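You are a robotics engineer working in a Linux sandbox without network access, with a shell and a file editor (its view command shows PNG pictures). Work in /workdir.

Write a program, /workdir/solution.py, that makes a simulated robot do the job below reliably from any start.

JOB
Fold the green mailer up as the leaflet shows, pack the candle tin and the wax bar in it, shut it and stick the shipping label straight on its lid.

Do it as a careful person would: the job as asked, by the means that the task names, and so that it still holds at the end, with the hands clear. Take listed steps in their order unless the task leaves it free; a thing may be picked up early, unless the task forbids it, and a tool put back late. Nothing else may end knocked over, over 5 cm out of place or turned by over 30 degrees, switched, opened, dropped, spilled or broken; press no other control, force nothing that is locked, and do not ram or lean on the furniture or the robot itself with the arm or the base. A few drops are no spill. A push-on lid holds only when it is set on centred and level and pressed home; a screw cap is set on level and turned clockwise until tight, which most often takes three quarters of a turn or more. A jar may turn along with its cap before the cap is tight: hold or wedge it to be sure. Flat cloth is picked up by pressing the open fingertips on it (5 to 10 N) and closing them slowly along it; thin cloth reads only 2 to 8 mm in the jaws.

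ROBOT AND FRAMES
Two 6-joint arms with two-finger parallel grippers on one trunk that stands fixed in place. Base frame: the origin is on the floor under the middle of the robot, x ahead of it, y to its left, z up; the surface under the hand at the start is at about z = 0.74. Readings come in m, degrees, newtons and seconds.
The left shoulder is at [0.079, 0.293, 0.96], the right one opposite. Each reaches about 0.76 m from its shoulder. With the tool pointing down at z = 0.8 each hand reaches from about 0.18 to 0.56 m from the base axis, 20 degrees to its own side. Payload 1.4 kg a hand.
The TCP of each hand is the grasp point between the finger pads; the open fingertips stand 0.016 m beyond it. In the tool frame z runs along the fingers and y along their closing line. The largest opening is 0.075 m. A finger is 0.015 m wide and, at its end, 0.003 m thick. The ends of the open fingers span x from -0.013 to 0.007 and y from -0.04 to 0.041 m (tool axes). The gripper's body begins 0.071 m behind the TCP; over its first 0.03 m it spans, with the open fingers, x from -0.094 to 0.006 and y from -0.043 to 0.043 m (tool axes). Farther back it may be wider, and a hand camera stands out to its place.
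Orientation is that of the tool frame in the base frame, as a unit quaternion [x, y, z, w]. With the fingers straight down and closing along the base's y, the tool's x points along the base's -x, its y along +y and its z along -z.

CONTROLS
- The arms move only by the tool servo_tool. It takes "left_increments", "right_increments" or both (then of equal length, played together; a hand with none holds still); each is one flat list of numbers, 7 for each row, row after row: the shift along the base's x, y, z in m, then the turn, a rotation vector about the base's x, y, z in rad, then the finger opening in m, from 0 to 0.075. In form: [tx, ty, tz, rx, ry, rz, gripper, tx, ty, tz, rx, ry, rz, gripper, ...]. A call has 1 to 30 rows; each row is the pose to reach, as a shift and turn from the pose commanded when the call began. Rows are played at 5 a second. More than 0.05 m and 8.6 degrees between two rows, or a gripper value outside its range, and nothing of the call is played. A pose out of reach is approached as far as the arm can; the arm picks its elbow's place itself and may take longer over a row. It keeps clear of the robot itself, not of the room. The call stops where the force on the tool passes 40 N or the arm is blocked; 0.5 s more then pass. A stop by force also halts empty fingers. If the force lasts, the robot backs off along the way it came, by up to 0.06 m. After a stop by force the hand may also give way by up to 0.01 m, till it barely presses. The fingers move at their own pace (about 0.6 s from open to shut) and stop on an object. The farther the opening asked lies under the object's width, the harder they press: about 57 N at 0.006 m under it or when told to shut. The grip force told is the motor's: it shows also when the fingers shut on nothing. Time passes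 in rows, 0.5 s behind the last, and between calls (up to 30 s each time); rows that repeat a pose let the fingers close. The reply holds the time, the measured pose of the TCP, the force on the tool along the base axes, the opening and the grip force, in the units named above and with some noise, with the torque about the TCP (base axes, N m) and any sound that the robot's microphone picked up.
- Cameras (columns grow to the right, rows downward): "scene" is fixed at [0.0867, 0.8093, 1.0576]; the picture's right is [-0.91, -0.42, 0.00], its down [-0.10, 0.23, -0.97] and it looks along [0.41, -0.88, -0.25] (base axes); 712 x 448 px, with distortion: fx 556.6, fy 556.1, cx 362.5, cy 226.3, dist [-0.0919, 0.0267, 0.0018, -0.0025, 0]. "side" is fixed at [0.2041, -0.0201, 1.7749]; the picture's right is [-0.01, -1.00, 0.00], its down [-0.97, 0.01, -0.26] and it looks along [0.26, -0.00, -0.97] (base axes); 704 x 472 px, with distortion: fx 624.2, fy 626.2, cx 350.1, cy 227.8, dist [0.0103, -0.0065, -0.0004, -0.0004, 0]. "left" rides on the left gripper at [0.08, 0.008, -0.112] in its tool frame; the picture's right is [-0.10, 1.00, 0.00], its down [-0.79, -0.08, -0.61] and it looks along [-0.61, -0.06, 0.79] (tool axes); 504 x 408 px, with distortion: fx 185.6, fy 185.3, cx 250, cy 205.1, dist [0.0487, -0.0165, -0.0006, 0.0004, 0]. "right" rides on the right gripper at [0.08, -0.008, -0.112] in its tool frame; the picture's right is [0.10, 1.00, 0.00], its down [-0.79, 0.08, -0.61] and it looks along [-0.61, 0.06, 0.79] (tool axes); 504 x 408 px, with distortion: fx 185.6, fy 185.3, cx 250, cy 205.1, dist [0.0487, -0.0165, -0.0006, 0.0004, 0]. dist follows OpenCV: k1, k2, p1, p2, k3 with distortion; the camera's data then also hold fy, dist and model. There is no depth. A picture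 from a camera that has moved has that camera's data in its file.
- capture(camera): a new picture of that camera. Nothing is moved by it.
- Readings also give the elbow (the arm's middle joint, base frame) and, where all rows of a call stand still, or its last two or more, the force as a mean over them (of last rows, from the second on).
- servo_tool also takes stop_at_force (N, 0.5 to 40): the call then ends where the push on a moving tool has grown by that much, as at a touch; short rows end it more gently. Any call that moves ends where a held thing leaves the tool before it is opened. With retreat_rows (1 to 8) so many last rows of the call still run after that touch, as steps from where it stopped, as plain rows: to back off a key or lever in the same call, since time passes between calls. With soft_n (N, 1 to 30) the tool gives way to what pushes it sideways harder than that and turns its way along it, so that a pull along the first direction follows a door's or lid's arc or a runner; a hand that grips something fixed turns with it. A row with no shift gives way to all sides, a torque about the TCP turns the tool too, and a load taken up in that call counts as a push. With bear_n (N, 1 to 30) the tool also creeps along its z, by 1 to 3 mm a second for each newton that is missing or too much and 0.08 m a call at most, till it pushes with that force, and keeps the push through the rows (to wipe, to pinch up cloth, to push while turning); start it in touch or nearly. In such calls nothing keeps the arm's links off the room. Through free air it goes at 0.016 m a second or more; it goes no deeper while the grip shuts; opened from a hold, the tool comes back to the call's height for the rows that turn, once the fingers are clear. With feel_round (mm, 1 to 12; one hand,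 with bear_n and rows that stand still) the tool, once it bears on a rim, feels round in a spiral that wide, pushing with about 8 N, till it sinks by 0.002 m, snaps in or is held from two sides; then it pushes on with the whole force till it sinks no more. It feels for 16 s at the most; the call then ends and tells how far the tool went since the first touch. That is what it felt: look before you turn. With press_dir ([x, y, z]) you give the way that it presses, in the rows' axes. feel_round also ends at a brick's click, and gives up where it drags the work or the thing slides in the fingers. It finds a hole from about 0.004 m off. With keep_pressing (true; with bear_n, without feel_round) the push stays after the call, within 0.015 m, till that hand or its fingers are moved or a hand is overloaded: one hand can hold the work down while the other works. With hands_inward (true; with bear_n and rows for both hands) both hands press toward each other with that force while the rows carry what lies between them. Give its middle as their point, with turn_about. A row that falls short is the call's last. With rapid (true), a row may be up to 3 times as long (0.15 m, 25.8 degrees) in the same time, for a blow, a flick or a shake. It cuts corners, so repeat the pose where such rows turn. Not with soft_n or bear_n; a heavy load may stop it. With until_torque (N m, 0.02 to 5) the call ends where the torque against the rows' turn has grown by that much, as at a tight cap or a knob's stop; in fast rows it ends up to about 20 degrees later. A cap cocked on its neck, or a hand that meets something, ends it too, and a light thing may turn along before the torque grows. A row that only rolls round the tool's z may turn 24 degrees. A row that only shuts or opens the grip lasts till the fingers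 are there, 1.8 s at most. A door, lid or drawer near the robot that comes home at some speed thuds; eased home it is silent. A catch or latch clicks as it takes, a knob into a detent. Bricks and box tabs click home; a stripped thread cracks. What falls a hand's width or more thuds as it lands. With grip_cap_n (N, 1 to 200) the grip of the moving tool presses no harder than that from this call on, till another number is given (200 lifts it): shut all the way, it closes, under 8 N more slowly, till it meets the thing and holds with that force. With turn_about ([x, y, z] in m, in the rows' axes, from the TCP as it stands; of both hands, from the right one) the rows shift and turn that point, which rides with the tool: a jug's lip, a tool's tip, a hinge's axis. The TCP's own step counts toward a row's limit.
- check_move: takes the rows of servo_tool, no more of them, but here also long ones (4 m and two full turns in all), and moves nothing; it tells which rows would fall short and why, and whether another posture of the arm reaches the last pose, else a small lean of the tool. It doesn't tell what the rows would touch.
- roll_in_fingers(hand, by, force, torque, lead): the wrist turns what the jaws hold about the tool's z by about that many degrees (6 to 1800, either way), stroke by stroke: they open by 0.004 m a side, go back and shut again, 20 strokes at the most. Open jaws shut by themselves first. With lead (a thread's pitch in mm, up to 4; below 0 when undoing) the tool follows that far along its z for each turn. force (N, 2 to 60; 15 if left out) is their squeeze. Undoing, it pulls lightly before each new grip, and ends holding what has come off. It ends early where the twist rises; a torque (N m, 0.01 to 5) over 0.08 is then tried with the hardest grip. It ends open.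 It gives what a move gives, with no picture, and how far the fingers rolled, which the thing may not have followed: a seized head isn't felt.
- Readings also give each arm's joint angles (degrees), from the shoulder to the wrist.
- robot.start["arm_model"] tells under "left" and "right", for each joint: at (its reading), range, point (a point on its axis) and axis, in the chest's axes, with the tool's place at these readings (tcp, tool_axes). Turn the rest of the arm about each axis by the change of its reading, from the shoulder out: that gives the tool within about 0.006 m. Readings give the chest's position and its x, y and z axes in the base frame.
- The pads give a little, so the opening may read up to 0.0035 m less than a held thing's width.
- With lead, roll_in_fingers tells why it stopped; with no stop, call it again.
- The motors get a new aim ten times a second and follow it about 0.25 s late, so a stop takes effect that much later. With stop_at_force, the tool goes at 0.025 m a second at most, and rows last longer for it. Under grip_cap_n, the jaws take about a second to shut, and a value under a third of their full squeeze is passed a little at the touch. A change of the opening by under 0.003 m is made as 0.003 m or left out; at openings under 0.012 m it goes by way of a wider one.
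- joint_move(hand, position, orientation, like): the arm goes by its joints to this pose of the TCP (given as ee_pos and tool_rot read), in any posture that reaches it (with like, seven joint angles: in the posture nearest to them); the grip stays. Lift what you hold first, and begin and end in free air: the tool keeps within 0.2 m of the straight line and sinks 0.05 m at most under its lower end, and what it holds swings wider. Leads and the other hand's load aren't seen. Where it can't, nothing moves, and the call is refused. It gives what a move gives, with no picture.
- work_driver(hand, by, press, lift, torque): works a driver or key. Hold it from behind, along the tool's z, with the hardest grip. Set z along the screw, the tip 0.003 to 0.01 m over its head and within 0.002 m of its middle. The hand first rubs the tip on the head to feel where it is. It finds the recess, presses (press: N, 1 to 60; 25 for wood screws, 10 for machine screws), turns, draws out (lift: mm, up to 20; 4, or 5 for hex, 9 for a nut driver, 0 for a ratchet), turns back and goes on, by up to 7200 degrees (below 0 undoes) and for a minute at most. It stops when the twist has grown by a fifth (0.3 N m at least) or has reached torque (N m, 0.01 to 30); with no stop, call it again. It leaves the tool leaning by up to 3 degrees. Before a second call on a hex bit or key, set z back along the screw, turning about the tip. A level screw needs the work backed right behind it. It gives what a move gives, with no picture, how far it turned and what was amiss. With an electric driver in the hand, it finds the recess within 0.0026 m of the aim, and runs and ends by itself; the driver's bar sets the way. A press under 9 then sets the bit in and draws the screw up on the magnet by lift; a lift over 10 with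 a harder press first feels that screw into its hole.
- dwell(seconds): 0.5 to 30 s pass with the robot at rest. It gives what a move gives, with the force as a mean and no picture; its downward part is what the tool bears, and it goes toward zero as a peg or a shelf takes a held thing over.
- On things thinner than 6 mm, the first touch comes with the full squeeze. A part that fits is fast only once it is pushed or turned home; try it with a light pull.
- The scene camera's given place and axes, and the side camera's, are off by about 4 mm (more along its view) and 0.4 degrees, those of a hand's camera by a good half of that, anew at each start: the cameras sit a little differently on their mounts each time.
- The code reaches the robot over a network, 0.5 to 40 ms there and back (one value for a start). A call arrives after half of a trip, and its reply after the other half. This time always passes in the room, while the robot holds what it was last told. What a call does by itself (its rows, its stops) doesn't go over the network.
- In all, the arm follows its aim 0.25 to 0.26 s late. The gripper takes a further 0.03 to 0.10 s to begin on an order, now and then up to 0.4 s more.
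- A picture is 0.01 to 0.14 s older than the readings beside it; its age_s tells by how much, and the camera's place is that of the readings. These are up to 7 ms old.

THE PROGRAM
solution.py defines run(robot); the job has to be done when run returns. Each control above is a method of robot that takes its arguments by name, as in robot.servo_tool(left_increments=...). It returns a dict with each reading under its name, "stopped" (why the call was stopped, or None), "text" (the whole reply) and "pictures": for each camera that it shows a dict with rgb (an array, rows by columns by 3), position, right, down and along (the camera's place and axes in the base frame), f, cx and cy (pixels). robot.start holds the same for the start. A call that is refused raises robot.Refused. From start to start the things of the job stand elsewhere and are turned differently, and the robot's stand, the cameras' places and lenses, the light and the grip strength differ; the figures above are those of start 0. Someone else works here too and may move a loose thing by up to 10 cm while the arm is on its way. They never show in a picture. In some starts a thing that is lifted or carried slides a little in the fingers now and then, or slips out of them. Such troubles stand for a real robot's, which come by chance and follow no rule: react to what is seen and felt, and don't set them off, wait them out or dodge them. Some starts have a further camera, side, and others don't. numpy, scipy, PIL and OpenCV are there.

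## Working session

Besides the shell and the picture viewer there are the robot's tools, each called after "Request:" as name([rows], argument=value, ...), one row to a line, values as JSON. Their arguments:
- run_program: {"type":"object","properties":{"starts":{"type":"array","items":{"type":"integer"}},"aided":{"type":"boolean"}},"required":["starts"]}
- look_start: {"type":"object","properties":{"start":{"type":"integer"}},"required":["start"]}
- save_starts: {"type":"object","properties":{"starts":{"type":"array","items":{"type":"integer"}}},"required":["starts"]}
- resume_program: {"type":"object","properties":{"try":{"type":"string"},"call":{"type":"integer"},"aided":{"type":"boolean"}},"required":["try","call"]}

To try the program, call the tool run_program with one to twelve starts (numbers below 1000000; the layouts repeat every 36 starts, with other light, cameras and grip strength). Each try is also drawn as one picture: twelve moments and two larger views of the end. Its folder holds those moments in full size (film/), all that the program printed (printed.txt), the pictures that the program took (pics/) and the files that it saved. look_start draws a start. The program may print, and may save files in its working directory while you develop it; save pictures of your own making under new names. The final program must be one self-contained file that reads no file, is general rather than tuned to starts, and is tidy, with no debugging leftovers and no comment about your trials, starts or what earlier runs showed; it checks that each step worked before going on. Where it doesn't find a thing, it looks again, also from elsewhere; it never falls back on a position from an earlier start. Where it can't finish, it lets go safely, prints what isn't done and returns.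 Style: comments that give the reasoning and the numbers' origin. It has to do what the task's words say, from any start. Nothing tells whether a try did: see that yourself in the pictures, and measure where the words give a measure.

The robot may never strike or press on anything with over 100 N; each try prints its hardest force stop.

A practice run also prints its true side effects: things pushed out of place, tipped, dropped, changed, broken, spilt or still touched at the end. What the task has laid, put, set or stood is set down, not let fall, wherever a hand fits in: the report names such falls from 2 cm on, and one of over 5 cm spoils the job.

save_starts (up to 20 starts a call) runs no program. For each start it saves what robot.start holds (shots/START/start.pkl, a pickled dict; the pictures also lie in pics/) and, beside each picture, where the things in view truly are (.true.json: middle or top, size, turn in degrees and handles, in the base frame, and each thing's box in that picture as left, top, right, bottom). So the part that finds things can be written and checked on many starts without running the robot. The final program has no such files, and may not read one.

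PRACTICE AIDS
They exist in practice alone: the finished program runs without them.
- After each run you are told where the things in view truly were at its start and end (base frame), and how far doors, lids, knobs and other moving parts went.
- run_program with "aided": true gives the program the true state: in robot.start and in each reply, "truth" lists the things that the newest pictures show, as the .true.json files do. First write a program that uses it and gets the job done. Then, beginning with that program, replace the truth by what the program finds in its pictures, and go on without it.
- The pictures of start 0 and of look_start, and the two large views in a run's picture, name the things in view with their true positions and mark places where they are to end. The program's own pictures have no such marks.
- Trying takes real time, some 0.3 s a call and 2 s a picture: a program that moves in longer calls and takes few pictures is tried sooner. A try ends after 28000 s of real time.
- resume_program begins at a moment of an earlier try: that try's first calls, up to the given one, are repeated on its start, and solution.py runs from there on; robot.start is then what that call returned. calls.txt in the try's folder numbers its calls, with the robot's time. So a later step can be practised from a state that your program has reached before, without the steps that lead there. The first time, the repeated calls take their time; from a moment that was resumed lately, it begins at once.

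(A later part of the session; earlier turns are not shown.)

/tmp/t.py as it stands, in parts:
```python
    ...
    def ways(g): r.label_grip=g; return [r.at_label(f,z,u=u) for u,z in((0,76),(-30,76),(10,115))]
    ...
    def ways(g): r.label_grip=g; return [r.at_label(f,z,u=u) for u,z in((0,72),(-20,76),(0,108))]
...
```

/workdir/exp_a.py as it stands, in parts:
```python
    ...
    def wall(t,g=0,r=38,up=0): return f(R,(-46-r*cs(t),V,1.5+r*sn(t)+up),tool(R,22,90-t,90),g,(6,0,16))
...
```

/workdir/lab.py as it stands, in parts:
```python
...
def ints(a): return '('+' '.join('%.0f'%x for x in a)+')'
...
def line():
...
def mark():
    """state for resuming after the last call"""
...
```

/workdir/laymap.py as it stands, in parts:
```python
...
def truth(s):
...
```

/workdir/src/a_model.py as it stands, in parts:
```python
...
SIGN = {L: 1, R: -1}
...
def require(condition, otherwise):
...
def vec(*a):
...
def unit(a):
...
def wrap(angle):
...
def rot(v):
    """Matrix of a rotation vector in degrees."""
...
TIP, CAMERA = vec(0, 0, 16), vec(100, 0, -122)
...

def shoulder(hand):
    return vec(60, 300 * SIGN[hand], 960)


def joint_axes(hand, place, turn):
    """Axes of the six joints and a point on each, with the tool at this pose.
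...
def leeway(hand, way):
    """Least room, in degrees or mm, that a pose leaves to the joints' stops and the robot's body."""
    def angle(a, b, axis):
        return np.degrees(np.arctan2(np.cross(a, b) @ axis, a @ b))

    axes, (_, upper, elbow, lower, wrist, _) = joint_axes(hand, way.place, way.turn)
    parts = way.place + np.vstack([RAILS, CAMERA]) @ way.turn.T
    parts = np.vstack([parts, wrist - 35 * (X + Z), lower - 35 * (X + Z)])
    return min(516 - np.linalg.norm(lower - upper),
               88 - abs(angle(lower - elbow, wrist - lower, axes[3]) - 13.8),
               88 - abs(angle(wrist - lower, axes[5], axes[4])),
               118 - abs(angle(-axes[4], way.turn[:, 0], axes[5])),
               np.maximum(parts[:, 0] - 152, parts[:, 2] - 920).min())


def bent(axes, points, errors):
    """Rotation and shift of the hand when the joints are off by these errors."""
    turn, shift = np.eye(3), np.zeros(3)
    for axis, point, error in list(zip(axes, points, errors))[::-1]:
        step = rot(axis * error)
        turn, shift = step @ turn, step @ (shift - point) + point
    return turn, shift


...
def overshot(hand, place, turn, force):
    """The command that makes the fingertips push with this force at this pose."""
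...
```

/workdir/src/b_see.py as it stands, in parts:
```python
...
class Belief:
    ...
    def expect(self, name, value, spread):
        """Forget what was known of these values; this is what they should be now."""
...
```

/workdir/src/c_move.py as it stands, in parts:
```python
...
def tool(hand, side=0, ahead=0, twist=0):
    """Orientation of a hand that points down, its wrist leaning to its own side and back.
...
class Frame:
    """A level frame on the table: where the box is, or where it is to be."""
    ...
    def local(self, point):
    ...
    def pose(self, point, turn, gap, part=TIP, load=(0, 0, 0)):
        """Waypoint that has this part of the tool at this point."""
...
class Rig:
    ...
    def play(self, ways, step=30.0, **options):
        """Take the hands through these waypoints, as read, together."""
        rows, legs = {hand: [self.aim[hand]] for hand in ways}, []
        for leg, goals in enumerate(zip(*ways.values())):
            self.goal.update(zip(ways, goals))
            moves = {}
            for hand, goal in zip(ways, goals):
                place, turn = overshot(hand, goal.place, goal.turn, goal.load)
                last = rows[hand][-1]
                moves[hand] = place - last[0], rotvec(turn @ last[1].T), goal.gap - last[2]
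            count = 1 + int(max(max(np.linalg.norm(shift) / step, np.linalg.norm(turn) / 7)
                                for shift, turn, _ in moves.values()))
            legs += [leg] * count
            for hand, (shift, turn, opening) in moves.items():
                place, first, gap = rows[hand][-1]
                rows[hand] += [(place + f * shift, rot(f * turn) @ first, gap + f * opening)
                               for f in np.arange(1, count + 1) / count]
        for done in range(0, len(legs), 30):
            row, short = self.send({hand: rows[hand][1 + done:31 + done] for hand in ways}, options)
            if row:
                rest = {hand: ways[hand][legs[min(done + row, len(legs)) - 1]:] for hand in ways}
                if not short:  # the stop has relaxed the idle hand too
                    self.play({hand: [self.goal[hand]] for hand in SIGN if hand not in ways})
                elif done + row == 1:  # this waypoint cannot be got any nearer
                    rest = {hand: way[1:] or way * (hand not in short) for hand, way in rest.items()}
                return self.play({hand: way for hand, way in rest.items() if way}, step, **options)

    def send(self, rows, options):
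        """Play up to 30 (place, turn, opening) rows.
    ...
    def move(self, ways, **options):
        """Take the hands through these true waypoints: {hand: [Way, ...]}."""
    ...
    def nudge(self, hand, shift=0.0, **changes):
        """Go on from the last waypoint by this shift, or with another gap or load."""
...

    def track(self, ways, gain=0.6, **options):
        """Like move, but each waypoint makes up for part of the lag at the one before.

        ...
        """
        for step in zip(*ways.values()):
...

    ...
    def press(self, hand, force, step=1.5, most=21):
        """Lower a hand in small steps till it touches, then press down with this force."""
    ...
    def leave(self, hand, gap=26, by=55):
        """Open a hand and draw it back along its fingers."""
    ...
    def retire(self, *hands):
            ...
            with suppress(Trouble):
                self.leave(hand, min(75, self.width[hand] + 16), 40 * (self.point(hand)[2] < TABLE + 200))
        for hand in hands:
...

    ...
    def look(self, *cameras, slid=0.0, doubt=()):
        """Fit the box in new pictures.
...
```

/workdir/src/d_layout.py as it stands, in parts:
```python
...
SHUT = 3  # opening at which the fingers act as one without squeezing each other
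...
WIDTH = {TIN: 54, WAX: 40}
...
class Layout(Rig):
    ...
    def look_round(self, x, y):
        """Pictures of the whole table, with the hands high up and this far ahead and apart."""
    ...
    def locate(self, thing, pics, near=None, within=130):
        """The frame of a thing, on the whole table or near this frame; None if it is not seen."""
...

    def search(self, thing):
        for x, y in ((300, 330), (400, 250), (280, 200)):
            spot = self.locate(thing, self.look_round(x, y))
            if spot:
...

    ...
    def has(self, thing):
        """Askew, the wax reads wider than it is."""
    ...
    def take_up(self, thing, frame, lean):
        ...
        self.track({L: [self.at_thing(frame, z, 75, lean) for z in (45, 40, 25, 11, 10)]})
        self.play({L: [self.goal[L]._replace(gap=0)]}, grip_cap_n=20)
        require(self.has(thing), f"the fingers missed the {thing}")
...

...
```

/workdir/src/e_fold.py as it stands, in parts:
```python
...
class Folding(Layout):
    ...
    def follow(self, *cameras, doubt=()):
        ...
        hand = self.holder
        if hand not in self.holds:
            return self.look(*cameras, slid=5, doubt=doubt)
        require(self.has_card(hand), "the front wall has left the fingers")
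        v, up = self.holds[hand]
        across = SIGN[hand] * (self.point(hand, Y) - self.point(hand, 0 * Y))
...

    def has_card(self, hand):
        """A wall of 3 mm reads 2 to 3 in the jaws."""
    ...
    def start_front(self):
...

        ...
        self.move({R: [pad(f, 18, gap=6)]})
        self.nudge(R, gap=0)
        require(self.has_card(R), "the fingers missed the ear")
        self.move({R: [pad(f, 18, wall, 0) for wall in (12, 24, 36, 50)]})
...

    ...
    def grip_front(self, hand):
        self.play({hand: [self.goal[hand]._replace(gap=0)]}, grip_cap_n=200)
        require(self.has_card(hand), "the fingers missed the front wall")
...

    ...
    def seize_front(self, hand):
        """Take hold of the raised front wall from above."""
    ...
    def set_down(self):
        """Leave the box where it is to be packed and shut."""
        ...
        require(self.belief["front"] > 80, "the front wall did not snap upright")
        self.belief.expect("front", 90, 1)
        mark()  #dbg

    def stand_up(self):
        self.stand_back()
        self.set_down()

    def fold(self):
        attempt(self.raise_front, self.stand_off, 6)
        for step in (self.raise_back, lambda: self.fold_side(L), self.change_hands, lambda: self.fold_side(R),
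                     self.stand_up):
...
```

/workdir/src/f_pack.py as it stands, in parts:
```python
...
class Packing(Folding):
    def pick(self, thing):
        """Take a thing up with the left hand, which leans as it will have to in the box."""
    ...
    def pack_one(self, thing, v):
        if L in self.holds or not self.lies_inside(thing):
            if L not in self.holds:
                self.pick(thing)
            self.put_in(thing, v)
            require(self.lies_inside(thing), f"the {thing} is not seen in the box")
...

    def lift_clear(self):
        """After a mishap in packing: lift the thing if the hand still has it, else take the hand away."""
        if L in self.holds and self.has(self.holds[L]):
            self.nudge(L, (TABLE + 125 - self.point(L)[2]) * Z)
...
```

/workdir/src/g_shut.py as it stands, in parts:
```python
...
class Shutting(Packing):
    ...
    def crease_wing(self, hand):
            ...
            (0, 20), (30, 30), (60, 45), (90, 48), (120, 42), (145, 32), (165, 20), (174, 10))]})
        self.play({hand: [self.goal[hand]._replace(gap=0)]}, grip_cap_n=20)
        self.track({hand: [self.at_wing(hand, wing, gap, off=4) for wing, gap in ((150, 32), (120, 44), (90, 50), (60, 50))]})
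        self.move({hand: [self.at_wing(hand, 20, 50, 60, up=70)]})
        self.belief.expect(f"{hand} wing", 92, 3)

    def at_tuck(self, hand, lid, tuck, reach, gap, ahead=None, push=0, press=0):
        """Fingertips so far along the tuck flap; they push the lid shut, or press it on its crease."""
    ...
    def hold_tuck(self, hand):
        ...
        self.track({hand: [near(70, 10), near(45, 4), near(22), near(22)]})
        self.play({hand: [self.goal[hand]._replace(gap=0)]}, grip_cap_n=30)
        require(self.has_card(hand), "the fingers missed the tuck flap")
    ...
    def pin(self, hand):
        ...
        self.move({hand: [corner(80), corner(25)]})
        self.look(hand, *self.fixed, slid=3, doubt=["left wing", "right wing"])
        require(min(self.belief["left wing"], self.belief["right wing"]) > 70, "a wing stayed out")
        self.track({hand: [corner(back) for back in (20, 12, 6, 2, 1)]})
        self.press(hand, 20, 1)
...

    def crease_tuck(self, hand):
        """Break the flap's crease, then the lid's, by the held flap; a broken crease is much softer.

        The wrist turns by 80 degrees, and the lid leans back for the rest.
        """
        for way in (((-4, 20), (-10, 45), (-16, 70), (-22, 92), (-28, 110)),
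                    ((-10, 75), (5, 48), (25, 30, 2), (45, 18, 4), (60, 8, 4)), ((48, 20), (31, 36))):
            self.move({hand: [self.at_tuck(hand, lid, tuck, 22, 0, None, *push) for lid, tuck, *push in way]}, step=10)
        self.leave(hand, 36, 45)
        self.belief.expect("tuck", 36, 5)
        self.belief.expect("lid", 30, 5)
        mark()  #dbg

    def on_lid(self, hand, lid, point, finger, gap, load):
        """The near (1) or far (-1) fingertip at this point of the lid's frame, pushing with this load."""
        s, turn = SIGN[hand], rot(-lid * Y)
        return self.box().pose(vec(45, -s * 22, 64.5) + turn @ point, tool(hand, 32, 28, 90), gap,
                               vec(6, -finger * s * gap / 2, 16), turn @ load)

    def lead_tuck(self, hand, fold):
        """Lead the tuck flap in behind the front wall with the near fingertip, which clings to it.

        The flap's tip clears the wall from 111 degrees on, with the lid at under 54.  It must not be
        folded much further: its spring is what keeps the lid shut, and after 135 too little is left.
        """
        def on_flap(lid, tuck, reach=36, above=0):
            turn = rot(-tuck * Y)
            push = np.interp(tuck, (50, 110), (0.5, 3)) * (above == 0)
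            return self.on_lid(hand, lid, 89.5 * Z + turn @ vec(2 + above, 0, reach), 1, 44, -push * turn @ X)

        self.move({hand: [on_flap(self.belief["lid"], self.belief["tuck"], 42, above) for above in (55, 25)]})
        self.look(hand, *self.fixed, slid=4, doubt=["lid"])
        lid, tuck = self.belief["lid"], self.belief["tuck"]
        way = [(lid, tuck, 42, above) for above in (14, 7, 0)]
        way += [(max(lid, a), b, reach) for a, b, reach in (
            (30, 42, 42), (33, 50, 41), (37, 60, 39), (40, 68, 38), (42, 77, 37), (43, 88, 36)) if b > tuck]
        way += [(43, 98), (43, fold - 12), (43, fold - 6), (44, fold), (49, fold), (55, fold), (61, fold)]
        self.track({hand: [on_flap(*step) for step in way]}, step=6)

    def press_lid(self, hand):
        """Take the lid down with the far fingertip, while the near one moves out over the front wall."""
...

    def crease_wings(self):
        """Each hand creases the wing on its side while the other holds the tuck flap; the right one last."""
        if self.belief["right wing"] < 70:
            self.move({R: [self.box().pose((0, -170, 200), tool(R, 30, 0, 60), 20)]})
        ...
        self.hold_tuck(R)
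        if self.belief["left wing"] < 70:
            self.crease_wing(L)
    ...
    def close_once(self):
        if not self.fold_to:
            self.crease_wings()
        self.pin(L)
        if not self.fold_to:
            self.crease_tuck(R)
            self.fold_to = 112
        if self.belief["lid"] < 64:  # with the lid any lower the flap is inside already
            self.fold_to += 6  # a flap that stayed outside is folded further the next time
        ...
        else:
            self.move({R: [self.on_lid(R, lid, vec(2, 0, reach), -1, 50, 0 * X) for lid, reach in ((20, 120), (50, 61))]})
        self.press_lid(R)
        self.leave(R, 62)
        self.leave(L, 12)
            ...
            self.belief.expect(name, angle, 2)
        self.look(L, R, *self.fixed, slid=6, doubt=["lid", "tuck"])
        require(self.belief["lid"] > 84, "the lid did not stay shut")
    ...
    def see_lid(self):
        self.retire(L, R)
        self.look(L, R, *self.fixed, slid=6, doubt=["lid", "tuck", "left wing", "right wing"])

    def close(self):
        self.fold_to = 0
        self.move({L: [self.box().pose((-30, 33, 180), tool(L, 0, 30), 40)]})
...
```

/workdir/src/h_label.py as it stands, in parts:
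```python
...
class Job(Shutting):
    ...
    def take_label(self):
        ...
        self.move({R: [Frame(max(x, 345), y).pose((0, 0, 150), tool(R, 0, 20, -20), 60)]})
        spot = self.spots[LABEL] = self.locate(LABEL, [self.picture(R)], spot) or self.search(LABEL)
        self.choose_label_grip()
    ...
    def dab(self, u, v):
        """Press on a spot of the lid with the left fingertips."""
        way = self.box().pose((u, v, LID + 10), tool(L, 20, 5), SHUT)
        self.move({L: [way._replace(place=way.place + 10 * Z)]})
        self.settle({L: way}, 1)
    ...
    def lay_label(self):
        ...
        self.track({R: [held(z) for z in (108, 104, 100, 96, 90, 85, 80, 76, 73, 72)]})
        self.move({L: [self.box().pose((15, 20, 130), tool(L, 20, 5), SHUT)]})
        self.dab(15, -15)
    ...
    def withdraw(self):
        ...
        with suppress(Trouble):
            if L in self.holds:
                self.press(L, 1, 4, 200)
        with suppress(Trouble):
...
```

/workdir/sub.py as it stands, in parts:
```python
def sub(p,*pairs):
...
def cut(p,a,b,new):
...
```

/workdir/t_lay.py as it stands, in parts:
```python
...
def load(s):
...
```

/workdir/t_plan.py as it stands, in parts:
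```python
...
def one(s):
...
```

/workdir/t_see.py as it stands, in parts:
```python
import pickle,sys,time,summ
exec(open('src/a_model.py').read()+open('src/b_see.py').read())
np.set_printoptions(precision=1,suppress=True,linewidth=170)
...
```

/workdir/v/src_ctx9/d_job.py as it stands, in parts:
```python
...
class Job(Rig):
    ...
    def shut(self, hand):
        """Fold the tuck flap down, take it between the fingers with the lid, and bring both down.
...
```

```bash
cd /workdir; cat lab.py dry.py; for s in 7 10 11 12 14; do echo $s $(grep MARK runs/099_start$s/log.txt | tr -s ' ' | cut -c1-24 | tail -7 | tr '\n' ';'); done
```

```text
"""development wrapper: builds the sources, logs, keeps pictures"""
import glob,sys,pickle,os,re
for _f in sorted(glob.glob('/workdir/src/*.py')): exec(compile(open(_f).read(),_f,'exec'))
np.set_printoptions(precision=1,suppress=True,linewidth=200)
DRY=False; TRUTH={}; RIG=None
SH={'green mailer ':'','left':'L','right':'R',' front ear':'fe',' back ear':'be',' inner wall':'in',' outer wall':'out',' wall top':'top',' lid wing':'wing','front wall':'F','back wall':'B','tuck flap':'tuck',' inner':'in',' outer':'out',' top':'top',' wing':'wing','front':'F','back':'B'}
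def short(n):
    for k,v in SH.items(): n=n.replace(k,v)
    return n
LONG={short(n):n for n in PANEL}
def ints(a): return '('+' '.join('%.0f'%x for x in a)+')'
LAST={}
def boxof(m): return vec(*(1000*vec(*m['centre'])-[0,0,741.5]),m['tilt'],(m['yaw']+270)%360-180)
def state(rig,now):
    B=rig.belief; o=[]
    for s,n in list(LONG.items())[1:]:
        t=now.get(s,{}).get('now'); e=B[n]
        if t is not None and abs(t-e)>4: o.append('%s=%.0f/%.0f'%(s,e,t)+('?' if B.spread(n)>3 else ''))
    m=now.get('green mailer'); b=B['box']
    return ' '.join(o)+(' box'+ints(b-[0,0,TABLE,0,0,0]) if not m else ' err'+ints([*(b[:3]-[0,0,TABLE]-boxof(m)[:3]),b[3],b[4],b[5]-boxof(m)[4]]))
def tstate(now,force=()):
    o=[]
    for s,t in now.items():
        if 'now' in t and abs(t['now']-LAST.get(s,0))>(1.5 if s not in force else -1): o.append('%s=%.0f'%(s,t['now'])); LAST[s]=t['now']
    m=now.get('green mailer')
    if m and np.abs(boxof(m)-LAST.get('box',0)).max()>2.1: LAST['box']=boxof(m); o.append(ints(boxof(m)))
    for n in ('candle tin','wax bar'):
        if m and n in now:
            b=boxof(m); p=(rot(-b[4]*Z)@(1000*vec(*now[n]['centre'])-[b[0],b[1],743]))
            if abs(p[1])<90 and np.abs(p[:2]-LAST.get(n,0)).max()>2.5: LAST[n]=p[:2]; o.append(n[:3]+ints(p[:2]))
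    t=now.get('shipping label')
    if t:
        p=np.r_[1000*vec(*t['centre'])-[0,0,740],t['yaw']+90,t['tilt'],1000*np.diff(t['foot_top_z'])]
        if 'label' in LAST and np.abs(p-LAST['label']).max()>1.1:
            b=LAST.get('box',np.zeros(5)); q=p.copy()
            if np.linalg.norm(p[:2]-b[:2])<120: q[:2]=(rot(-b[4]*Z)@np.r_[p[:2]-b[:2],0])[:2]; q[3]-=b[4]
            o.append('lab'+ints(q)); LAST['label']=p
        LAST.setdefault('label',p)
    return ' '.join(o)
_seek=Belief.seek; _choose=Belief.choose
def seek(self,pics):
    if DRY: return
    a=self['box'].copy(); _seek(self,pics)
    if np.abs(a-self['box']).max()>1: print('  SEEK',RIG.robot.n,ints(self['box']-a))
def choose(self,pics,names):
    if DRY: return
    a=[self[n] for n in names]; _choose(self,pics,names)
    if names: print('  chose',RIG.robot.n,*['%s %.0f>%.0f/%.0f'%(short(n),b,self[n],RIG.robot.fresh.get(short(n),{}).get('now',np.nan)) for n,b in zip(names,a)])
Belief.seek=seek; Belief.choose=choose
def line():
    f=sys._getframe()
    while f and ('c_move' in f.f_code.co_filename or 'lab.py' in f.f_code.co_filename or 'dry.py' in f.f_code.co_filename or f.f_code.co_name=='servo_tool' or f.f_code.co_filename=='<string>'): f=f.f_back
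    return '%s:%d'%(f.f_code.co_name,f.f_lineno) if f else ''
def overlay(B,pic,name):
    k=2 if pic.camera in SIGN else 3
    im=cv2.resize(pic.rgb[:,:,::-1],None,fx=k,fy=k,interpolation=cv2.INTER_CUBIC); T,S=B.poses()
    pa,pt,_=B.outline(pic); P=np.einsum('nij,nj->ni',T[pa],pt)+S[pa]
    for p in pic.project(P): cv2.circle(im,tuple(int(x) for x in (p+0.5)*k),1,(0,0,255),-1)
    if pic.camera not in SIGN:
        c=(pic.project(B['box'][:3]+50*Z)*k).astype(int); x=np.clip(c[0]-504,0,im.shape[1]-1008); y=np.clip(c[1]-408,0,im.shape[0]-816); im=im[y:y+816,x:x+1008]
    os.makedirs('ov',exist_ok=True); cv2.imwrite('ov/%s.jpg'%name,im)
class Spy:
    def __init__(s,robot): s.r=robot; s.start=robot.start; s.Refused=robot.Refused; s.n=0; s.now={}; s.fresh={}
    def __getattr__(s,name):
        def call(**kw):
            r=getattr(s.r,name)(**kw); s.n+=1
            if r.get('truth'):
                s.now={short(t['name']):t for t in r['truth']}; TRUTH.update(s.now); s.fresh.update(s.now)
            if name!='capture':
                s.fresh=dict(s.now)
                ex={k:v for k,v in r.items() if not k.startswith(('chest','truth','pictures','text','time','stopped','stops so')) and not k.endswith(('_ee_pos','_tool_rot','force','_torque','_gap','angles','_elbow','z of')) and v}
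                if ex: print('  EXTRA',s.n,line(),str(ex)[:170])
                if r['stopped']: print('  STOP',s.n,line(),r['stopped'][17:75].replace('the ',''))
            return r
        return call
_fit=Belief.fit
def fit(self,pics):
    if DRY or not pics: return 999
    before=pickle.dumps((self.x,self.cov,self.posture)); n=_fit(self,pics); s=RIG.robot
    print('  see',s.n,line(),n,state(RIG,s.fresh),tstate(s.fresh))
    for p in pics: overlay(self,p,'%03d_%s'%(s.n,p.camera))
    pickle.dump((before,[(p.camera,p.rgb,p.focal,p.centre,p.read,getattr(p,'joints',None),getattr(p,'strain',None)) for p in pics],dict(s.fresh)),open('ov/%03d.pkl'%s.n,'wb'))
    return n
Belief.fit=fit
def st(tag,*hands,only=None):
    r=RIG; f=r.box(); o=[]
    for h in hands: o.append('%s%s lag%s F%s g%.0f/%.0fN'%(h[0],ints(f.local(r.point(h))),ints(r.goal[h].place-r.read[h][0]),ints(r.force[h]),r.width[h],r.reply[h+'_grip_force']))
    print(tag,r.robot.n,*o,'|',tstate(r.robot.now))
def snap(*cams):
    """pictures that are only looked at"""
    if DRY: return
    for c in cams or RIG.fixed:
        p=Picture(c,RIG.robot.capture(camera=c)['pictures'][c])
        if c in SIGN: p.joints=joint_axes(c,*RIG.read[c]); p.strain=strain(*p.joints,RIG.read[c][0],RIG.goal[c].load)
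        p.turn,p.eye=RIG.belief.camera_pose(p,RIG.belief.x); overlay(RIG.belief,p,'%03d_%s'%(RIG.robot.n,c))
    print('  snap',RIG.robot.n,tstate(RIG.robot.fresh))
def mark():
    """state for resuming after the last call"""
    if not DRY: pickle.dump({k:v for k,v in RIG.__dict__.items() if k not in('robot','reply')},open('mark%03d.pkl'%RIG.robot.n,'wb')); print('MARK',RIG.robot.n,line())
def begin(robot,resume=None,cls=None):
    global RIG
    cls=cls or globals().get('Job',Rig)
    if not DRY: sys.stdout=open('log.txt','w',buffering=1)
    spy=Spy(robot)
    if resume:
        RIG=cls.__new__(cls); RIG.__dict__.update(pickle.load(open(glob.glob('/workdir/runs/%03d_start%d/mark%03d.pkl'%resume)[0],'rb'))); RIG.robot=spy; spy.n=resume[2]
        RIG.__dict__.setdefault('trim',{h:np.zeros(6) for h in SIGN})
        if DRY: robot.st={h:(RIG.aim[h][0]/1000,RIG.aim[h][1],RIG.aim[h][2]/1000) for h in SIGN}
    else: RIG=cls(spy)
    return RIG
VERB=set()
def tline(*hands):
    r=RIG; f=r.box(); who=line()
    if not DRY and who.split(':')[0] in VERB: print(' t',r.robot.n,*['%s%s F%s'%(h[0],ints(f.local(r.point(h))),ints(r.force[h])) for h in hands],tstate(r.robot.now))
def true_spot(name,yaw=None):
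    from laymap import truth
    os.chdir('/workdir'); t=TRUTH.get(name) or truth(26)[name]; os.chdir(HERE)
    return Frame(1000*t['centre'][0],1000*t['centre'][1],t['yaw'] if yaw is None else yaw)
HERE=os.getcwd()
def things():
    f=RIG.box()
    print('  things',*['%s%s y%.0f t%.0f'%(n[:3],ints(f.local(1000*vec(*t['centre']))),t['yaw']-f.yaw,t['tilt']) for n,t in RIG.robot.now.items() if n in('wax bar','candle tin','shipping label')])

def verdict():
    if DRY: return
    snap(*RIG.fixed); T=RIG.robot.fresh; m=TRUTH.get('green mailer'); t=TRUTH.get('shipping label'); b=boxof(m)
    print('END',RIG.robot.n,'lab'+ints([*(rot(-b[4]*Z)@(1000*vec(*t['centre'])-[b[0],b[1],740])),wrap(t['yaw']+90-b[4])]),*['%s=%.0f'%(k,TRUTH[k]['now']) for k in('lid','tuck','F','B','Lwing','Rwing') if k in TRUTH])
def guard(job):
    """short report of a crash"""
    import traceback
    try: job(); verdict()
    except Trouble as e: print('TROUBLE',e)
    except Exception as e:
        if DRY: raise
        print('CRASH',repr(e),[(f.name,f.lineno) for f in traceback.extract_tb(e.__traceback__)][1:])

def failed(t): print('  FAILED',RIG.robot.n,str(t)[:90],[(f.name,f.lineno) for f in __import__('traceback').extract_tb(t.__traceback__) if 'c_move' not in f.filename][-1])
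def saw(thing,score,p,yaw):
    if score is not None: saw.score=score
    if score is None or score<LEAST_SCORE[thing]:
        t=TRUTH.get('shipping label' if thing==LABEL else thing)
        print('  saw',RIG.robot.n,thing[:3],'%.2f'%saw.score,ints([*p[:2],yaw]),'err'+ints([*(p[:2]-1000*vec(*t['centre'][:2])),0 if thing==TIN else wrap(2*(yaw-t['yaw']-90*(thing==LABEL)))/2]) if t else '')
def planned():
    r=RIG; print('plan edge %.0f'%r.edge,*['%s%s%.0f'%(k[:2],ints(f.origin[:2]),r.clear[cells(f.place(STAGES[k].room))].min()) for k,f in r.places.items()])
    if not DRY:
        im=np.stack([np.clip(r.clear*6,0,255),np.clip(r.clear*6,0,255)*(r.work>6),np.clip(r.clear*6,0,255)],-1).astype(np.uint8)
        for t in(TIN,WAX): i,j=cells(r.spots[t].origin); cv2.circle(im,(int(j),int(i)),RADIUS[t]//4,(0,0,255),1)
        os.makedirs('ov',exist_ok=True); cv2.imwrite('ov/map.jpg',im[::-1,::-1])

def trace(*hands):
    if DRY: return
    r=RIG; m=r.robot.now.get('green mailer'); f=r.box(); o=[]
    if m: b=boxof(m); f=Frame(b[0],b[1],b[4])
    for h in SIGN:
        if h in hands or r.goal[h].load.any() or h in r.holds:
            o.append('%s%s~%sF%sg%.0f'%(h[0].upper() if h in hands else h[0],ints(f.local(r.point(h))),ints(r.goal[h].place-r.read[h][0]),ints(r.force[h]),r.width[h]))
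    print('t',r.robot.n,line(),*o,'|',tstate(r.robot.now))
"""dry run: follows the commands exactly and reports reach and collision margins"""
import sys,pickle,numpy as np,kin
from scipy.spatial.transform import Rotation as Rot
S,X=pickle.load(open('/workdir/spheres.pkl','rb'))
X=X.copy(); X[:,3]=np.maximum(X[:,3],[12 if s[0]=='hand' and abs(s[1][2])>40 else 0 for s in S])
def spheres(h,p,R,g):
    q,F,m=kin.ik(h,p,R)
    return np.array([F[l][0]+F[l][1]@(c[:3]/1000+[0,sh*g/2,0]) for (l,_,_,sh),c in zip(S,X)]),q,m
RAD=X[:,3]/1000
from cfit0 import X0
def margins(st):
    a,qa,ma=spheres('left',*st['left']); b,qb,mb=spheres('right',*st['right'])
    arm=(np.linalg.norm(a[:,None]-b,axis=-1)-RAD[:,None]-RAD).min()*1000
    r0=X0[:,3]/1000
    body=[(np.maximum(c[:,0]-r0-0.152,c[:,2]-r0-0.9)).min()*1000 for c in(a,b)]
    PL=np.array([[x,y,-70] for x in(-20,-90) for y in(-78,78)])/1000
    HW=np.array([[x,y,-52] for x in(6,-94) for y in(-43,43)]+[[100,0,-122]])/1000; tab=[]
    for i,h in enumerate(('left','right')):
        c=st[h][0]+PL@st[h][1].T; body[i]=min(body[i],np.maximum(c[:,0]-0.152,c[:,2]-0.92).min()*1000)
        tab.append((st[h][0]+HW@st[h][1].T)[:,2].min()*1000-745)
    return dict(jl=ma,jr=mb,arm=arm,bl=body[0],br=body[1],tl=tab[0],tr=tab[1]),qa,qb
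class Fake:
    class Refused(Exception): pass
    def __init__(s,n):
        s.start=pickle.load(open(f'/workdir/shots/{n}/start.pkl','rb')); s.n=0
        s.st={h:(np.array(s.start[h+'_ee_pos']),Rot.from_quat(s.start[h+'_tool_rot']).as_matrix(),0.075) for h in('left','right')}
    def rep(s):
        r=dict(s.start); r['stopped']=None
        for h,(p,R,g) in s.st.items():
            r[h+'_ee_pos']=list(p); r[h+'_tool_rot']=Rot.from_matrix(R).as_quat(); r[h+'_finger_gap']=max(g,0.0025); r[h+'_force']=[0,0,30 if (p+R[:,2]*0.016)[2]-abs(R[2,1])*g/2<0.746 else 0]
        r.pop('arm_model'); r['heard']='click'; return r
    def servo_tool(s,**kw):
        s.n+=1; st0=dict(s.st); worst={}
        rows={h:np.reshape(kw[h+'_increments'],(-1,7)) for h in s.st if h+'_increments' in kw}
        for i in range(len(next(iter(rows.values())))):
            for h,r in rows.items(): s.st[h]=(st0[h][0]+r[i,:3],Rot.from_rotvec(r[i,3:6]).as_matrix()@st0[h][1],r[i,6])
            m,qa,qb=margins(s.st)
            for k,v in m.items():
                if v<4 and v<worst.get(k,(9,))[0]: worst[k]=(round(v),i,(qa if k=='jl' else qb).round().tolist() if k[0]=='j' else '')
        if worst and (lab.line(),set(worst))!=getattr(s,'was',0): print('DRY',lab.line(),worst,file=sys.stderr); s.was=(lab.line(),set(worst))
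        return s.rep()
    def dwell(s,**kw): return s.rep()
    def capture(s,camera): return s.rep()
if __name__=='__main__':
    import os,io,lab; lab.DRY=True; lab.Belief.choose=lambda *a,**k:None; lab.Rig.press=lambda s,h,f,*a,**k:s.nudge(h,-2*lab.Z); lab.require=lambda *a:None
    f=Fake(int(sys.argv[1])); import solution; os.chdir('/tmp'); sys.stdout=io.StringIO(); solution.run(f); print('calls',f.n,file=sys.stderr)
7 MARK 346 latch:301;MARK 379 set_down:375;MARK 424 pack_one:51;MARK 463 pack_one:51;MARK 522 crease_wings:11;MARK 544 crease_tuck:71;MARK 582 close_once:137;
10 MARK 419 latch:301;MARK 489 set_down:375;MARK 531 pack_one:51;MARK 573 pack_one:51;MARK 632 crease_wings:11;MARK 653 crease_tuck:71;MARK 765 close_once:137;
11 MARK 338 roll:258;MARK 364 latch:301;MARK 397 set_down:375;MARK 440 pack_one:51;MARK 482 pack_one:51;MARK 541 crease_wings:11;MARK 563 crease_tuck:71;
12 MARK 356 latch:301;MARK 389 set_down:375;MARK 432 pack_one:51;MARK 471 pack_one:51;MARK 536 crease_wings:11;MARK 587 crease_wings:11;MARK 643 crease_wings:11;
14 MARK 371 latch:301;MARK 404 set_down:375;MARK 447 pack_one:51;MARK 489 pack_one:51;MARK 548 crease_wings:11;MARK 568 crease_tuck:71;MARK 607 close_once:137;
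```

```bash
cd /workdir; cp -r src src_099; cat > /tmp/e.py <<'E'
from sub import *
sub('a_model.py','''    return min(516 - np.linalg.norm(lower - upper),''','''    return min(REACH - 12 - np.linalg.norm(lower - upper),  # the command lies beyond the true pose''',
'''def shoulder(hand):''','''REACH = 508  # from shoulder to wrist, 8 short of the straight arm


def shoulder(hand):''',
'''

REACH = 508''','''
REACH = 508''',
'''def bent(axes''','''def in_reach(hand, place, turn):
    """This pose, leant towards the shoulder about the fingertips as far as the arm's length demands."""
    tip = place + turn @ TIP
    for _ in range(15):
        _, (_, upper, _, lower, _, _) = joint_axes(hand, place, turn)
        if np.linalg.norm(lower - upper) < REACH:
            break
        turn = rot(unit(np.cross(lower - tip, upper - tip))) @ turn
        place = tip - turn @ TIP
    return place, turn


def bent(axes''')
sub('c_move.py','''                last = rows[hand][-1]
''','''                if hand not in self.holds:
                    place, turn = in_reach(hand, place, turn)
                last = rows[hand][-1]
''',
'''    def track(self''','''    def shut(self, hand, force):
        """Only shut the fingers; such a row lasts till they have stopped."""
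        self.goal[hand] = self.goal[hand]._replace(gap=0)
        self.send({hand: [(*self.aim[hand][:2], 0)]}, {"grip_cap_n": force})

    def track(self''',
'''                self.leave(hand, min(75, self.width[hand] + 16), 40 *''','''                gap = np.clip(self.width[hand] + 16, 45 * (self.goal[hand].gap == 0), 75)
                self.leave(hand, gap, 40 *''')
sub('d_layout.py','self.play({L: [self.goal[L]._replace(gap=0)]}, grip_cap_n=20)','self.shut(L, 20)',
'''    def search(self, thing):''','''    def search(self, thing, near=None):''',
'self.locate(thing, self.look_round(x, y))','self.locate(thing, self.look_round(x, y), near)')
sub('e_fold.py','self.play({hand: [self.goal[hand]._replace(gap=0)]}, grip_cap_n=200)','self.shut(hand, 200)',
'''        self.nudge(R, gap=0)
        require(self.has_card(R), "the fingers missed the ear")''','''        self.shut(R, 200)
        require(self.has_card(R), "the fingers missed the ear")''',
'''        self.belief.expect("front", 90, 1)
        mark()  #dbg
''','''        self.belief.expect("front", 90, 1)
        mark()  #dbg

    def put_back(self):
        """Bring the open box back if it has strayed from its place."""
        box, place = self.box(), self.places["shut"]
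        if np.linalg.norm(box.origin - place.origin) > 30 or abs(wrap(box.yaw - place.yaw)) > 12:
            self.seize_front(L)
            self.set_down()
''')
sub('f_pack.py','''            if L not in self.holds:
                self.pick(thing)''','''            if L not in self.holds:
                self.put_back()
                self.pick(thing)''',
'if L in self.holds and self.has(self.holds[L]):','if self.holds.get(L) in WIDTH and self.has(self.holds[L]):')
sub('h_label.py','self.search(LABEL)','self.search(LABEL, spot)','tool(L, 20, 5), SHUT)\n        self.move({L: [way','tool(L, 22, 15), SHUT)\n        self.move({L: [way',
'(15, 20, 130), tool(L, 20, 5)','(15, 20, 130), tool(L, 22, 15)',
'            if L in self.holds:\n                self.press','            if self.holds.get(L) in WIDTH:\n                self.press')
sub('g_shut.py','self.play({hand: [self.goal[hand]._replace(gap=0)]}, grip_cap_n=20)','self.shut(hand, 20)',
'self.play({hand: [self.goal[hand]._replace(gap=0)]}, grip_cap_n=30)','self.shut(hand, 30)',
'''        self.belief.expect(f"{hand} wing", 92, 3)
''','''        self.belief.expect(f"{hand} wing", 92, 3)
        self.creased.add(hand)
''',
'''        self.look(hand, *self.fixed, slid=3, doubt=["left wing", "right wing"])
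        require(min(self.belief["left wing"], self.belief["right wing"]) > 70, "a wing stayed out")
''','''        if self.fold_to:
            self.look(hand, *self.fixed, slid=3)
        else:
            self.look(hand, *self.fixed, slid=3, doubt=["left wing", "right wing"])
            self.creased = {side for side in SIGN if self.belief[side + " wing"] > 70}
            require(len(self.creased) == 2, "a wing stayed out")
''')
cut('g_shut.py','    def crease_tuck','''    def crease_wings''','''    def crease_tuck(self, hand):
        """Break the held flap's crease; the wrist turns by 80 degrees, and the lid leans back for the rest.

        Bending a crease backwards undoes its set, so the way back keeps the flap well folded.
        """
        for way in (((-4, 20), (-10, 45), (-16, 70), (-22, 92), (-28, 110)), ((-10, 80), (5, 62), (15, 52), (25, 43))):
            self.move({hand: [self.at_tuck(hand, lid, tuck, 22, 0) for lid, tuck in way]}, step=10)
        self.leave(hand, 36, 45)
        self.belief.expect("tuck", 50, 5)
        self.belief.expect("lid", 14, 5)
        mark()  #dbg

    def crease_lid(self, hand):
        """Push the lid down once with the flap outside, so that it stays more than half shut.

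        The push is made on the pinned side, where it has little leverage to turn the box.
        """
        def behind(lid, reach=70, off=5):
            point = vec(45, -SIGN[hand] * 25, 64.5) + rot(-lid * Y) @ vec(off, 0, reach)
            return self.box().pose(point, tool(hand, 42, 10, 90), SHUT, vec(6, 0, 16))

        lid = self.belief["lid"]
        self.move({hand: [self.box().pose((-70, 0, 215), tool(hand, 40, 35, 90), SHUT), behind(lid, 135, 20)]})
        self.track({hand: [behind(lid, 100, 22), behind(lid, 75, 18)]
                    + [behind(angle) for angle in np.linspace(lid, 84, 7)]})
        self.move({hand: [behind(angle) for angle in (70, 55, 40)]})
        self.belief.expect("lid", 55, 5)
        mark()  #dbg

    def on_lid(self, hand, lid, point, finger, load):
        """The near (1) or far (-1) fingertip at this point of the lid's frame, pushing with this load.

        The jaws are so wide that only one finger touches the card at a time.
        """
        s, turn = SIGN[hand], rot(-lid * Y)
        return self.box().pose(vec(45, -s * 22, 64.5) + turn @ point, tool(hand, 32, 14, 90), 64,
                               vec(6, -finger * s * 32, 16), turn @ load)

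    def lead_tuck(self, hand, fold):
        """Lead the tuck flap in behind the front wall with the near fingertip, which clings to it.

        The flap's tip clears the wall from 111 degrees on, with the lid at under 54.  It must not be
        folded much further: its spring is what keeps the lid shut, and after 135 too little is left.
        """
        def on_flap(lid, tuck, above=0):
            turn = rot(-tuck * Y)
            push = np.interp(tuck, (55, 110), (0.5, 3)) * (above == 0)
            point = 89.5 * Z + turn @ vec(2 + above, 0, np.interp(tuck, (55, 100), (38, 31)))
            return self.on_lid(hand, lid, point, 1, -push * turn @ X)

        self.move({hand: [on_flap(self.belief["lid"], self.belief["tuck"], above) for above in (55, 25)]})
        self.look(hand, *self.fixed, slid=4, doubt=["lid"])
        lid, tuck = self.belief["lid"], self.belief["tuck"]
        way = [(lid, tuck, above) for above in (14, 7, 0)]
        way += [(np.interp(angle, (60, 100), (lid, 45)), angle) for angle in (60, 70, 80, 90, 100) if angle > tuck]
        self.track({hand: [on_flap(*step) for step in way]}, step=6)
        self.belief.expect("lid", 45, 5)  #dbg
        self.belief.expect("tuck", 100, 8)  #dbg
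        self.look(hand, *self.fixed, slid=1)  #dbg
        print('  flap', ints([self.belief["lid"], self.belief["tuck"]]), [self.robot.fresh.get(k, {}).get('now') for k in ('lid', 'tuck')])  #dbg
        way = [(45, fold - 10), (45, fold - 5), (45, fold), (50, fold), (56, fold), (62, fold)]
        self.track({hand: [on_flap(*step) for step in way]}, step=6)

    def press_lid(self, hand):
        """Take the lid down with the far fingertip, while the near one passes over the front wall."""
        self.track({hand: [self.on_lid(hand, lid, vec(2, 0, reach), -1, -push * X) for lid, reach, push in (
            (52, 48, 0), (58, 62, 0), (65, 66, 2), (71, 66, 3), (77, 66, 3), (82, 66, 3), (87, 66, 3))]}, 0.4)
        self.press(hand, 12)

''')
sub('g_shut.py','if self.belief["right wing"] < 70:','if R not in self.creased:','if self.belief["left wing"] < 70:','if L not in self.creased:',
'''        if not self.fold_to:
            self.crease_wings()''','''        if not self.fold_to:
            self.put_back()
            self.crease_wings()''',
'''            self.fold_to = 112
''','''            self.fold_to = 111
        if self.belief["lid"] < 40:
            self.crease_lid(R)
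''',
'self.on_lid(R, lid, vec(2, 0, reach), -1, 50, 0 * X) for lid, reach in ((20, 120), (50, 61))','self.on_lid(R, lid, vec(2, 0, reach), -1, 0 * X) for lid, reach in ((20, 120), (40, 70))',
'self.leave(R, 62)','self.leave(R, 64)',
'''        self.look(L, R, *self.fixed, slid=6, doubt=["lid", "tuck", "left wing", "right wing"])''','''        self.look(L, R, *self.fixed, slid=6, doubt=["lid", "tuck"])''',
'self.fold_to = 0','self.creased, self.fold_to = set(), 0')
E
python3 /tmp/e.py; sed -n '/^TIP, CAM/,/^def shoulder/p' src/a_model.py; cat t_range.py | head -30; python3 t_plan.py f "[0,11]" 2>&1 | cut -c1-600
```

```text
TIP, CAMERA = vec(0, 0, 16), vec(100, 0, -122)
RAILS = np.array([(x, y, -70) for x in (-20, -90) for y in (-78, 78)])  # the ends of the jaws' guides

REACH = 508  # from shoulder to wrist, 8 short of the straight arm


def shoulder(hand):
import sys,io,os,collections,lab,dry,numpy as np
from lab import *
from multiprocessing import Pool
lab.DRY=True
class F(dry.Fake):
    def servo_tool(s,**kw):
        st0=dict(s.st); rows={h:np.reshape(kw[h+'_increments'],(-1,7)) for h in s.st if h+'_increments' in kw}
        n=len(next(iter(rows.values())))
        for i in range(n):
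            for h,r in rows.items(): s.st[h]=(st0[h][0]+r[i,:3],dry.Rot.from_rotvec(r[i,3:6]).as_matrix()@st0[h][1],r[i,6])
            if i%2==0 or i==n-1:
                m=dry.margins(s.st)[0]; k=min(m,key=m.get); w=lab.line().split(':')[0]
                if m[k]<s.worst.get(w,(99,))[0]: s.worst[w]=(round(m[k]),k)
        return s.rep()
def one(a):
    x,y=a; f=F(26); f.worst={}; out=sys.stdout; sys.stdout=io.StringIO(); r=begin(f)
    r.belief.expect('box',(x,y,TABLE,0,0,0),1)
    PLAN(r,x,y); sys.stdout=out
    return '%d,%d '%a+' '.join('%s:%d%s'%(w,*v) for w,v in f.worst.items() if v[0]<2)
def PLAN(r,x,y):
    r.drag(Frame(x,y)); r.prise_ear(); r.start_front(); r.raise_front(); r.raise_back(x); r.fold_side(L,Frame(x,y)); r.change_hands(); r.fold_side(R,Frame(x,y),True); r.stand_back(x)
if __name__=='__main__':
    for l in Pool(2).map(one,eval(sys.argv[1])): print(l)
0 edge 236 fl(385 -15)28 ba(360 -15)79 le(360 -15)16 ri(360 10)16 st(360 40)96 sh(450 25)116 shoves 0 (20, 70) 
11 edge 248 fl(385 -15)45 ba(360 -15)72 le(380 -10)72 ri(375 5)44 st(360 20)109 sh(450 20)105 shoves 2 c(528 185)>(558 284) w(439 279)>(438 300) (35, 54) take_label:-10br
```

```bash
cd /workdir; cat > t_key.py <<'E'
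"""poses of each stage, in the box frame, that come nearest to the arms' limits"""
import sys,io,os,lab,dry,collections
sys.argv=['','f']
from lab import *
import t_plan
ST={'raise_front':'flat','raise_back':'back','change_hands':L,'stand_back':'stand','set_down':'shut','put_in':'shut','lies_inside':'shut','close':'shut','view_lid':'shut','dab':'shut','lay_label':'shut'}
rec=collections.defaultdict(list); _play=Rig.play
def play(s,ways,*a,**k):
    f=sys._getframe(); names={}
    while f: names[f.f_code.co_name]=f; f=f.f_back
    st=names['fold_side'].f_locals['hand'] if 'fold_side' in names else next((ST[n] for n in names if n in ST),None)
    if st and not {'steer','take_label','retire'}&set(names):
        b=s.box()
        for h in ways:
            for w in ways[h]:
                p,T=overshot(h,w.place,w.turn,w.load); rec[st].append((h,b.local(p+T@TIP),b.turn.T@T,lab.line()))
    return _play(s,ways,*a,**k)
Rig.play=play; t_plan.one(0)
def angles(h,T):
    a,b,c=Rotation.from_matrix(T@np.diag([-1.,1,-1])).as_euler('YXZ',degrees=True); return -SIGN[h]*b,-a,-SIGN[h]*c
XS={'flat':(360,460),'shut':(410,470)}
def do(st):
    P=[]
    for h,p,T,w in rec[st]:
        if not any(h==q[0] and np.linalg.norm(p-q[1])<7 and np.abs(T-q[2]).max()<0.06 for q in P): P.append((h,p,T,w))
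    C=[Frame(x,y,a) for x in np.linspace(*XS.get(st,(345,425)),5) for y in range(-60,221,40) for a in(-25,-12,0,8)]
    M=np.array([[leeway(h,f.pose(p,T,0)) for h,p,T,_ in P] for f in C]); m=M.min(1); got=np.full(len(C),99.); o=['%s: %d poses, feasible %d/%d'%(st,len(P),(m>0).sum(),len(C))]
    def bad(g): return (np.minimum(g,6)-np.clip(m,-12,6)).clip(0)
    while bad(got).max()>3 and len(o)<10:
        k=min(range(len(P)),key=lambda k:(bad(np.minimum(got,M[:,k]))**2).sum()); got=np.minimum(got,M[:,k]); h,p,T,w=P[k]
        o.append('  %s %s %s %s left %.0f'%(h[0],ints(p),ints(angles(h,T)),w,bad(got).max()))
    for a in(-25,-12,0,8): o.append('  yaw%d '%a+' '.join('x%d:'%x+'%s'%(lambda ys:'%d..%d'%(min(ys),max(ys)) if ys else '-')([f.origin[1] for f,v in zip(C,m) if f.yaw==a and f.origin[0]==x and v>-1]) for x in np.linspace(*XS.get(st,(345,425)),5)))
    return '\n'.join(o)
from multiprocessing import Pool
for l in Pool(2).map(do,list(rec)): print(l)
E
time python3 t_key.py
```

```text
flat: 30 poses, feasible 118/160
  r (-79 -134 14) (45 4 -3) play:16 left 18
  l (-0 25 30) (32 -0 30) play:16 left 18
  r (-69 -86 36) (15 1 -1) play:16 left 13
  r (-43 -97 42) (45 -20 -20) play:16 left 0
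  yaw-25 x360:- x385:- x410:- x435:-20..220 x460:60..220
  yaw-12 x360:- x385:-60..220 x410:-60..220 x435:-60..220 x460:-20..220
  yaw0 x360:-60..220 x385:-60..220 x410:-60..220 x435:-60..220 x460:-60..180
  yaw8 x360:-60..220 x385:-60..220 x410:-60..220 x435:-60..180 x460:-60..100
back: 22 poses, feasible 15/160
  l (155 180 70) (45 -0 45) play:16 left 18
  r (116 -46 117) (37 -7 91) play:16 left 14
  l (155 50 30) (45 -0 45) play:16 left 0
  yaw-25 x345:- x365:- x385:- x405:- x425:-
  yaw-12 x345:- x365:- x385:- x405:- x425:-
  yaw0 x345:-60..100 x365:-60..60 x385:-20..-20 x405:- x425:-
  yaw8 x345:-60..60 x365:-60..-20 x385:- x405:- x425:-
left: 63 poses, feasible 66/160
  l (75 160 57) (42 0 0) play:16 left 18
  l (-81 93 86) (38 22 90) play:16 left 12
  r (-73 -74 74) (38 22 90) play:16 left 2
  yaw-25 x345:- x365:- x385:- x405:- x425:-
  yaw-12 x345:- x365:-60..100 x385:-60..60 x405:- x425:-
  yaw0 x345:- x365:-60..180 x385:-60..180 x405:-60..180 x425:-60..140
  yaw8 x345:- x365:-60..220 x385:-60..220 x405:-60..220 x425:-60..220
right: 53 poses, feasible 66/160
  r (-5 -90 101) (-2 -0 0) play:16 left 18
  r (-74 -150 21) (28 18 -60) play:16 left 18
  r (79 -150 7) (42 -0 0) play:16 left 3
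  r (-74 -117 21) (28 18 -60) play:16 left 1
  yaw-25 x345:- x365:- x385:- x405:-60..-20 x425:-60..-20
  yaw-12 x345:- x365:-60..100 x385:-60..140 x405:-60..100 x425:-60..100
  yaw0 x345:-60..140 x365:-60..140 x385:-60..100 x405:-60..60 x425:-60..60
  yaw8 x345:-60..140 x365:-60..100 x385:-60..100 x405:-60..60 x425:-
stand: 17 poses, feasible 80/160
  r (181 -120 103) (55 10 0) play:16 left 18
  l (-45 52 30) (37 -1 90) play:16 left 18
  r (177 -62 106) (55 10 0) play:16 left 17
  r (181 -175 103) (55 10 0) play:16 left 0
  yaw-25 x345:-60..140 x365:-60..140 x385:-60..140 x405:-60..140 x425:-60..140
  yaw-12 x345:-60..220 x365:-60..220 x385:-60..220 x405:-60..220 x425:-60..140
  yaw0 x345:-60..180 x365:-20..140 x385:- x405:- x425:-
  yaw8 x345:- x365:- x385:- x405:- x425:-
shut: 123 poses, feasible 3/160
  l (55 166 160) (55 0 90) play:16 left 18
  r (45 -15 176) (32 0 90) play:16 left 18
  r (-28 -20 73) (19 70 -83) play:16 left 16
  l (45 35 205) (32 -0 90) play:16 left 9
  l (10 45 150) (15 10 -90) play:16 left 7
  r (-56 -30 75) (17 58 -79) play:16 left 4
  r (-77 -38 110) (15 46 -76) play:16 left 2
  yaw-25 x410:- x425:- x440:- x455:- x470:-
  yaw-12 x410:- x425:- x440:- x455:- x470:-
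  yaw0 x410:60..60 x425:20..20 x440:20..20 x455:- x470:-
  yaw8 x410:- x425:- x440:- x455:- x470:-
real	0m7.867s
user	0m10.619s
sys	0m0.156s
```

```bash
cd /workdir; python3 - <<'E'
from laymap import truth
import collections,numpy as np
D=collections.defaultdict(list)
for s in range(36):
    for n,t in truth(s).items():
        if 'foot_top_z' in t and 'mailer' not in n: D[n].append((1000*t['foot_top_z'][1]-740,*1000*np.array(t['centre'][:2])))
for n,v in D.items(): v=np.array(v); print(n,len(v),'top',v[:,0].max().round(),'x',v[:,1].min().round(),v[:,1].max().round(),'y',v[:,2].min().round(),v[:,2].max().round())
E
python3 t_foot.py f 0 | cut -c1-150 | grep "v>"
```

```text
candle tin 36 top 20.0 x 315.0 687.0 y 144.0 513.0
wax bar 36 top 18.0 x 308.0 709.0 y 107.0 507.0
shipping label 36 top 76.0 x 354.0 641.0 y -444.0 -110.0
folded teal t-shirt 11 top 43.0 x 392.0 542.0 y 485.0 685.0
folded blue t-shirt 9 top 22.0 x 395.0 495.0 y 489.0 690.0
label feeder 3 top 75.0 x 396.0 544.0 y -364.0 -128.0
stroke r (432 -19) reach78 v>-175:u-0..71 v>-225:u10..58
<lambda> r (432 -19) reach99 v>-175:u-24..98 v>-225:u10..37
prise_ear r (385 -15) reach99 v>-175:u-73..28 v>-225:u-53..22
start_front r (385 -15) reach99 v>-175:u-78..77 v>-225:u-64..30 v>-275:u-63..19
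take_front r (385 -15) reach99 v>-225:u-107..37 v>-275:u-109..32
grip_front r (385 -15) reach99 v>-225:u-79..-40
steer r (385 -15) reach99 v>-225:u-130..-47
raise_back r (358 -16) reach60 v>-225:u-108..18 v>-275:u-99..8
raise_outer r (356 -16) reach99 v>-175:u-5..-5 v>-225:u-97..89 v>-275:u15..89 v>-325:u15..89
turn_front r (356 -16) reach99 v>-225:u-100..-31
let_go r (356 -16) reach99 v>-225:u-97..-51 v>-275:u-96..-96
fold_ears r (357 11) reach99 v>-175:u-122..79 v>-225:u-144..173 v>-275:u-144..173 v>-325:u-102..165
sweep r (359 11) reach99 v>-225:u15..85
stand_back r (358 42) reach40 v>-175:u60..170 v>-225:u35..173 v>-275:u91..163
take_label r (449 26) reach99 v>-375:u31..62 v>-425:u-61..-21
lay_label r (449 26) reach99 v>-175:u-144..-86 v>-325:u-54..-46 v>-375:u-37..-28 v>-425:u-29..-11
```

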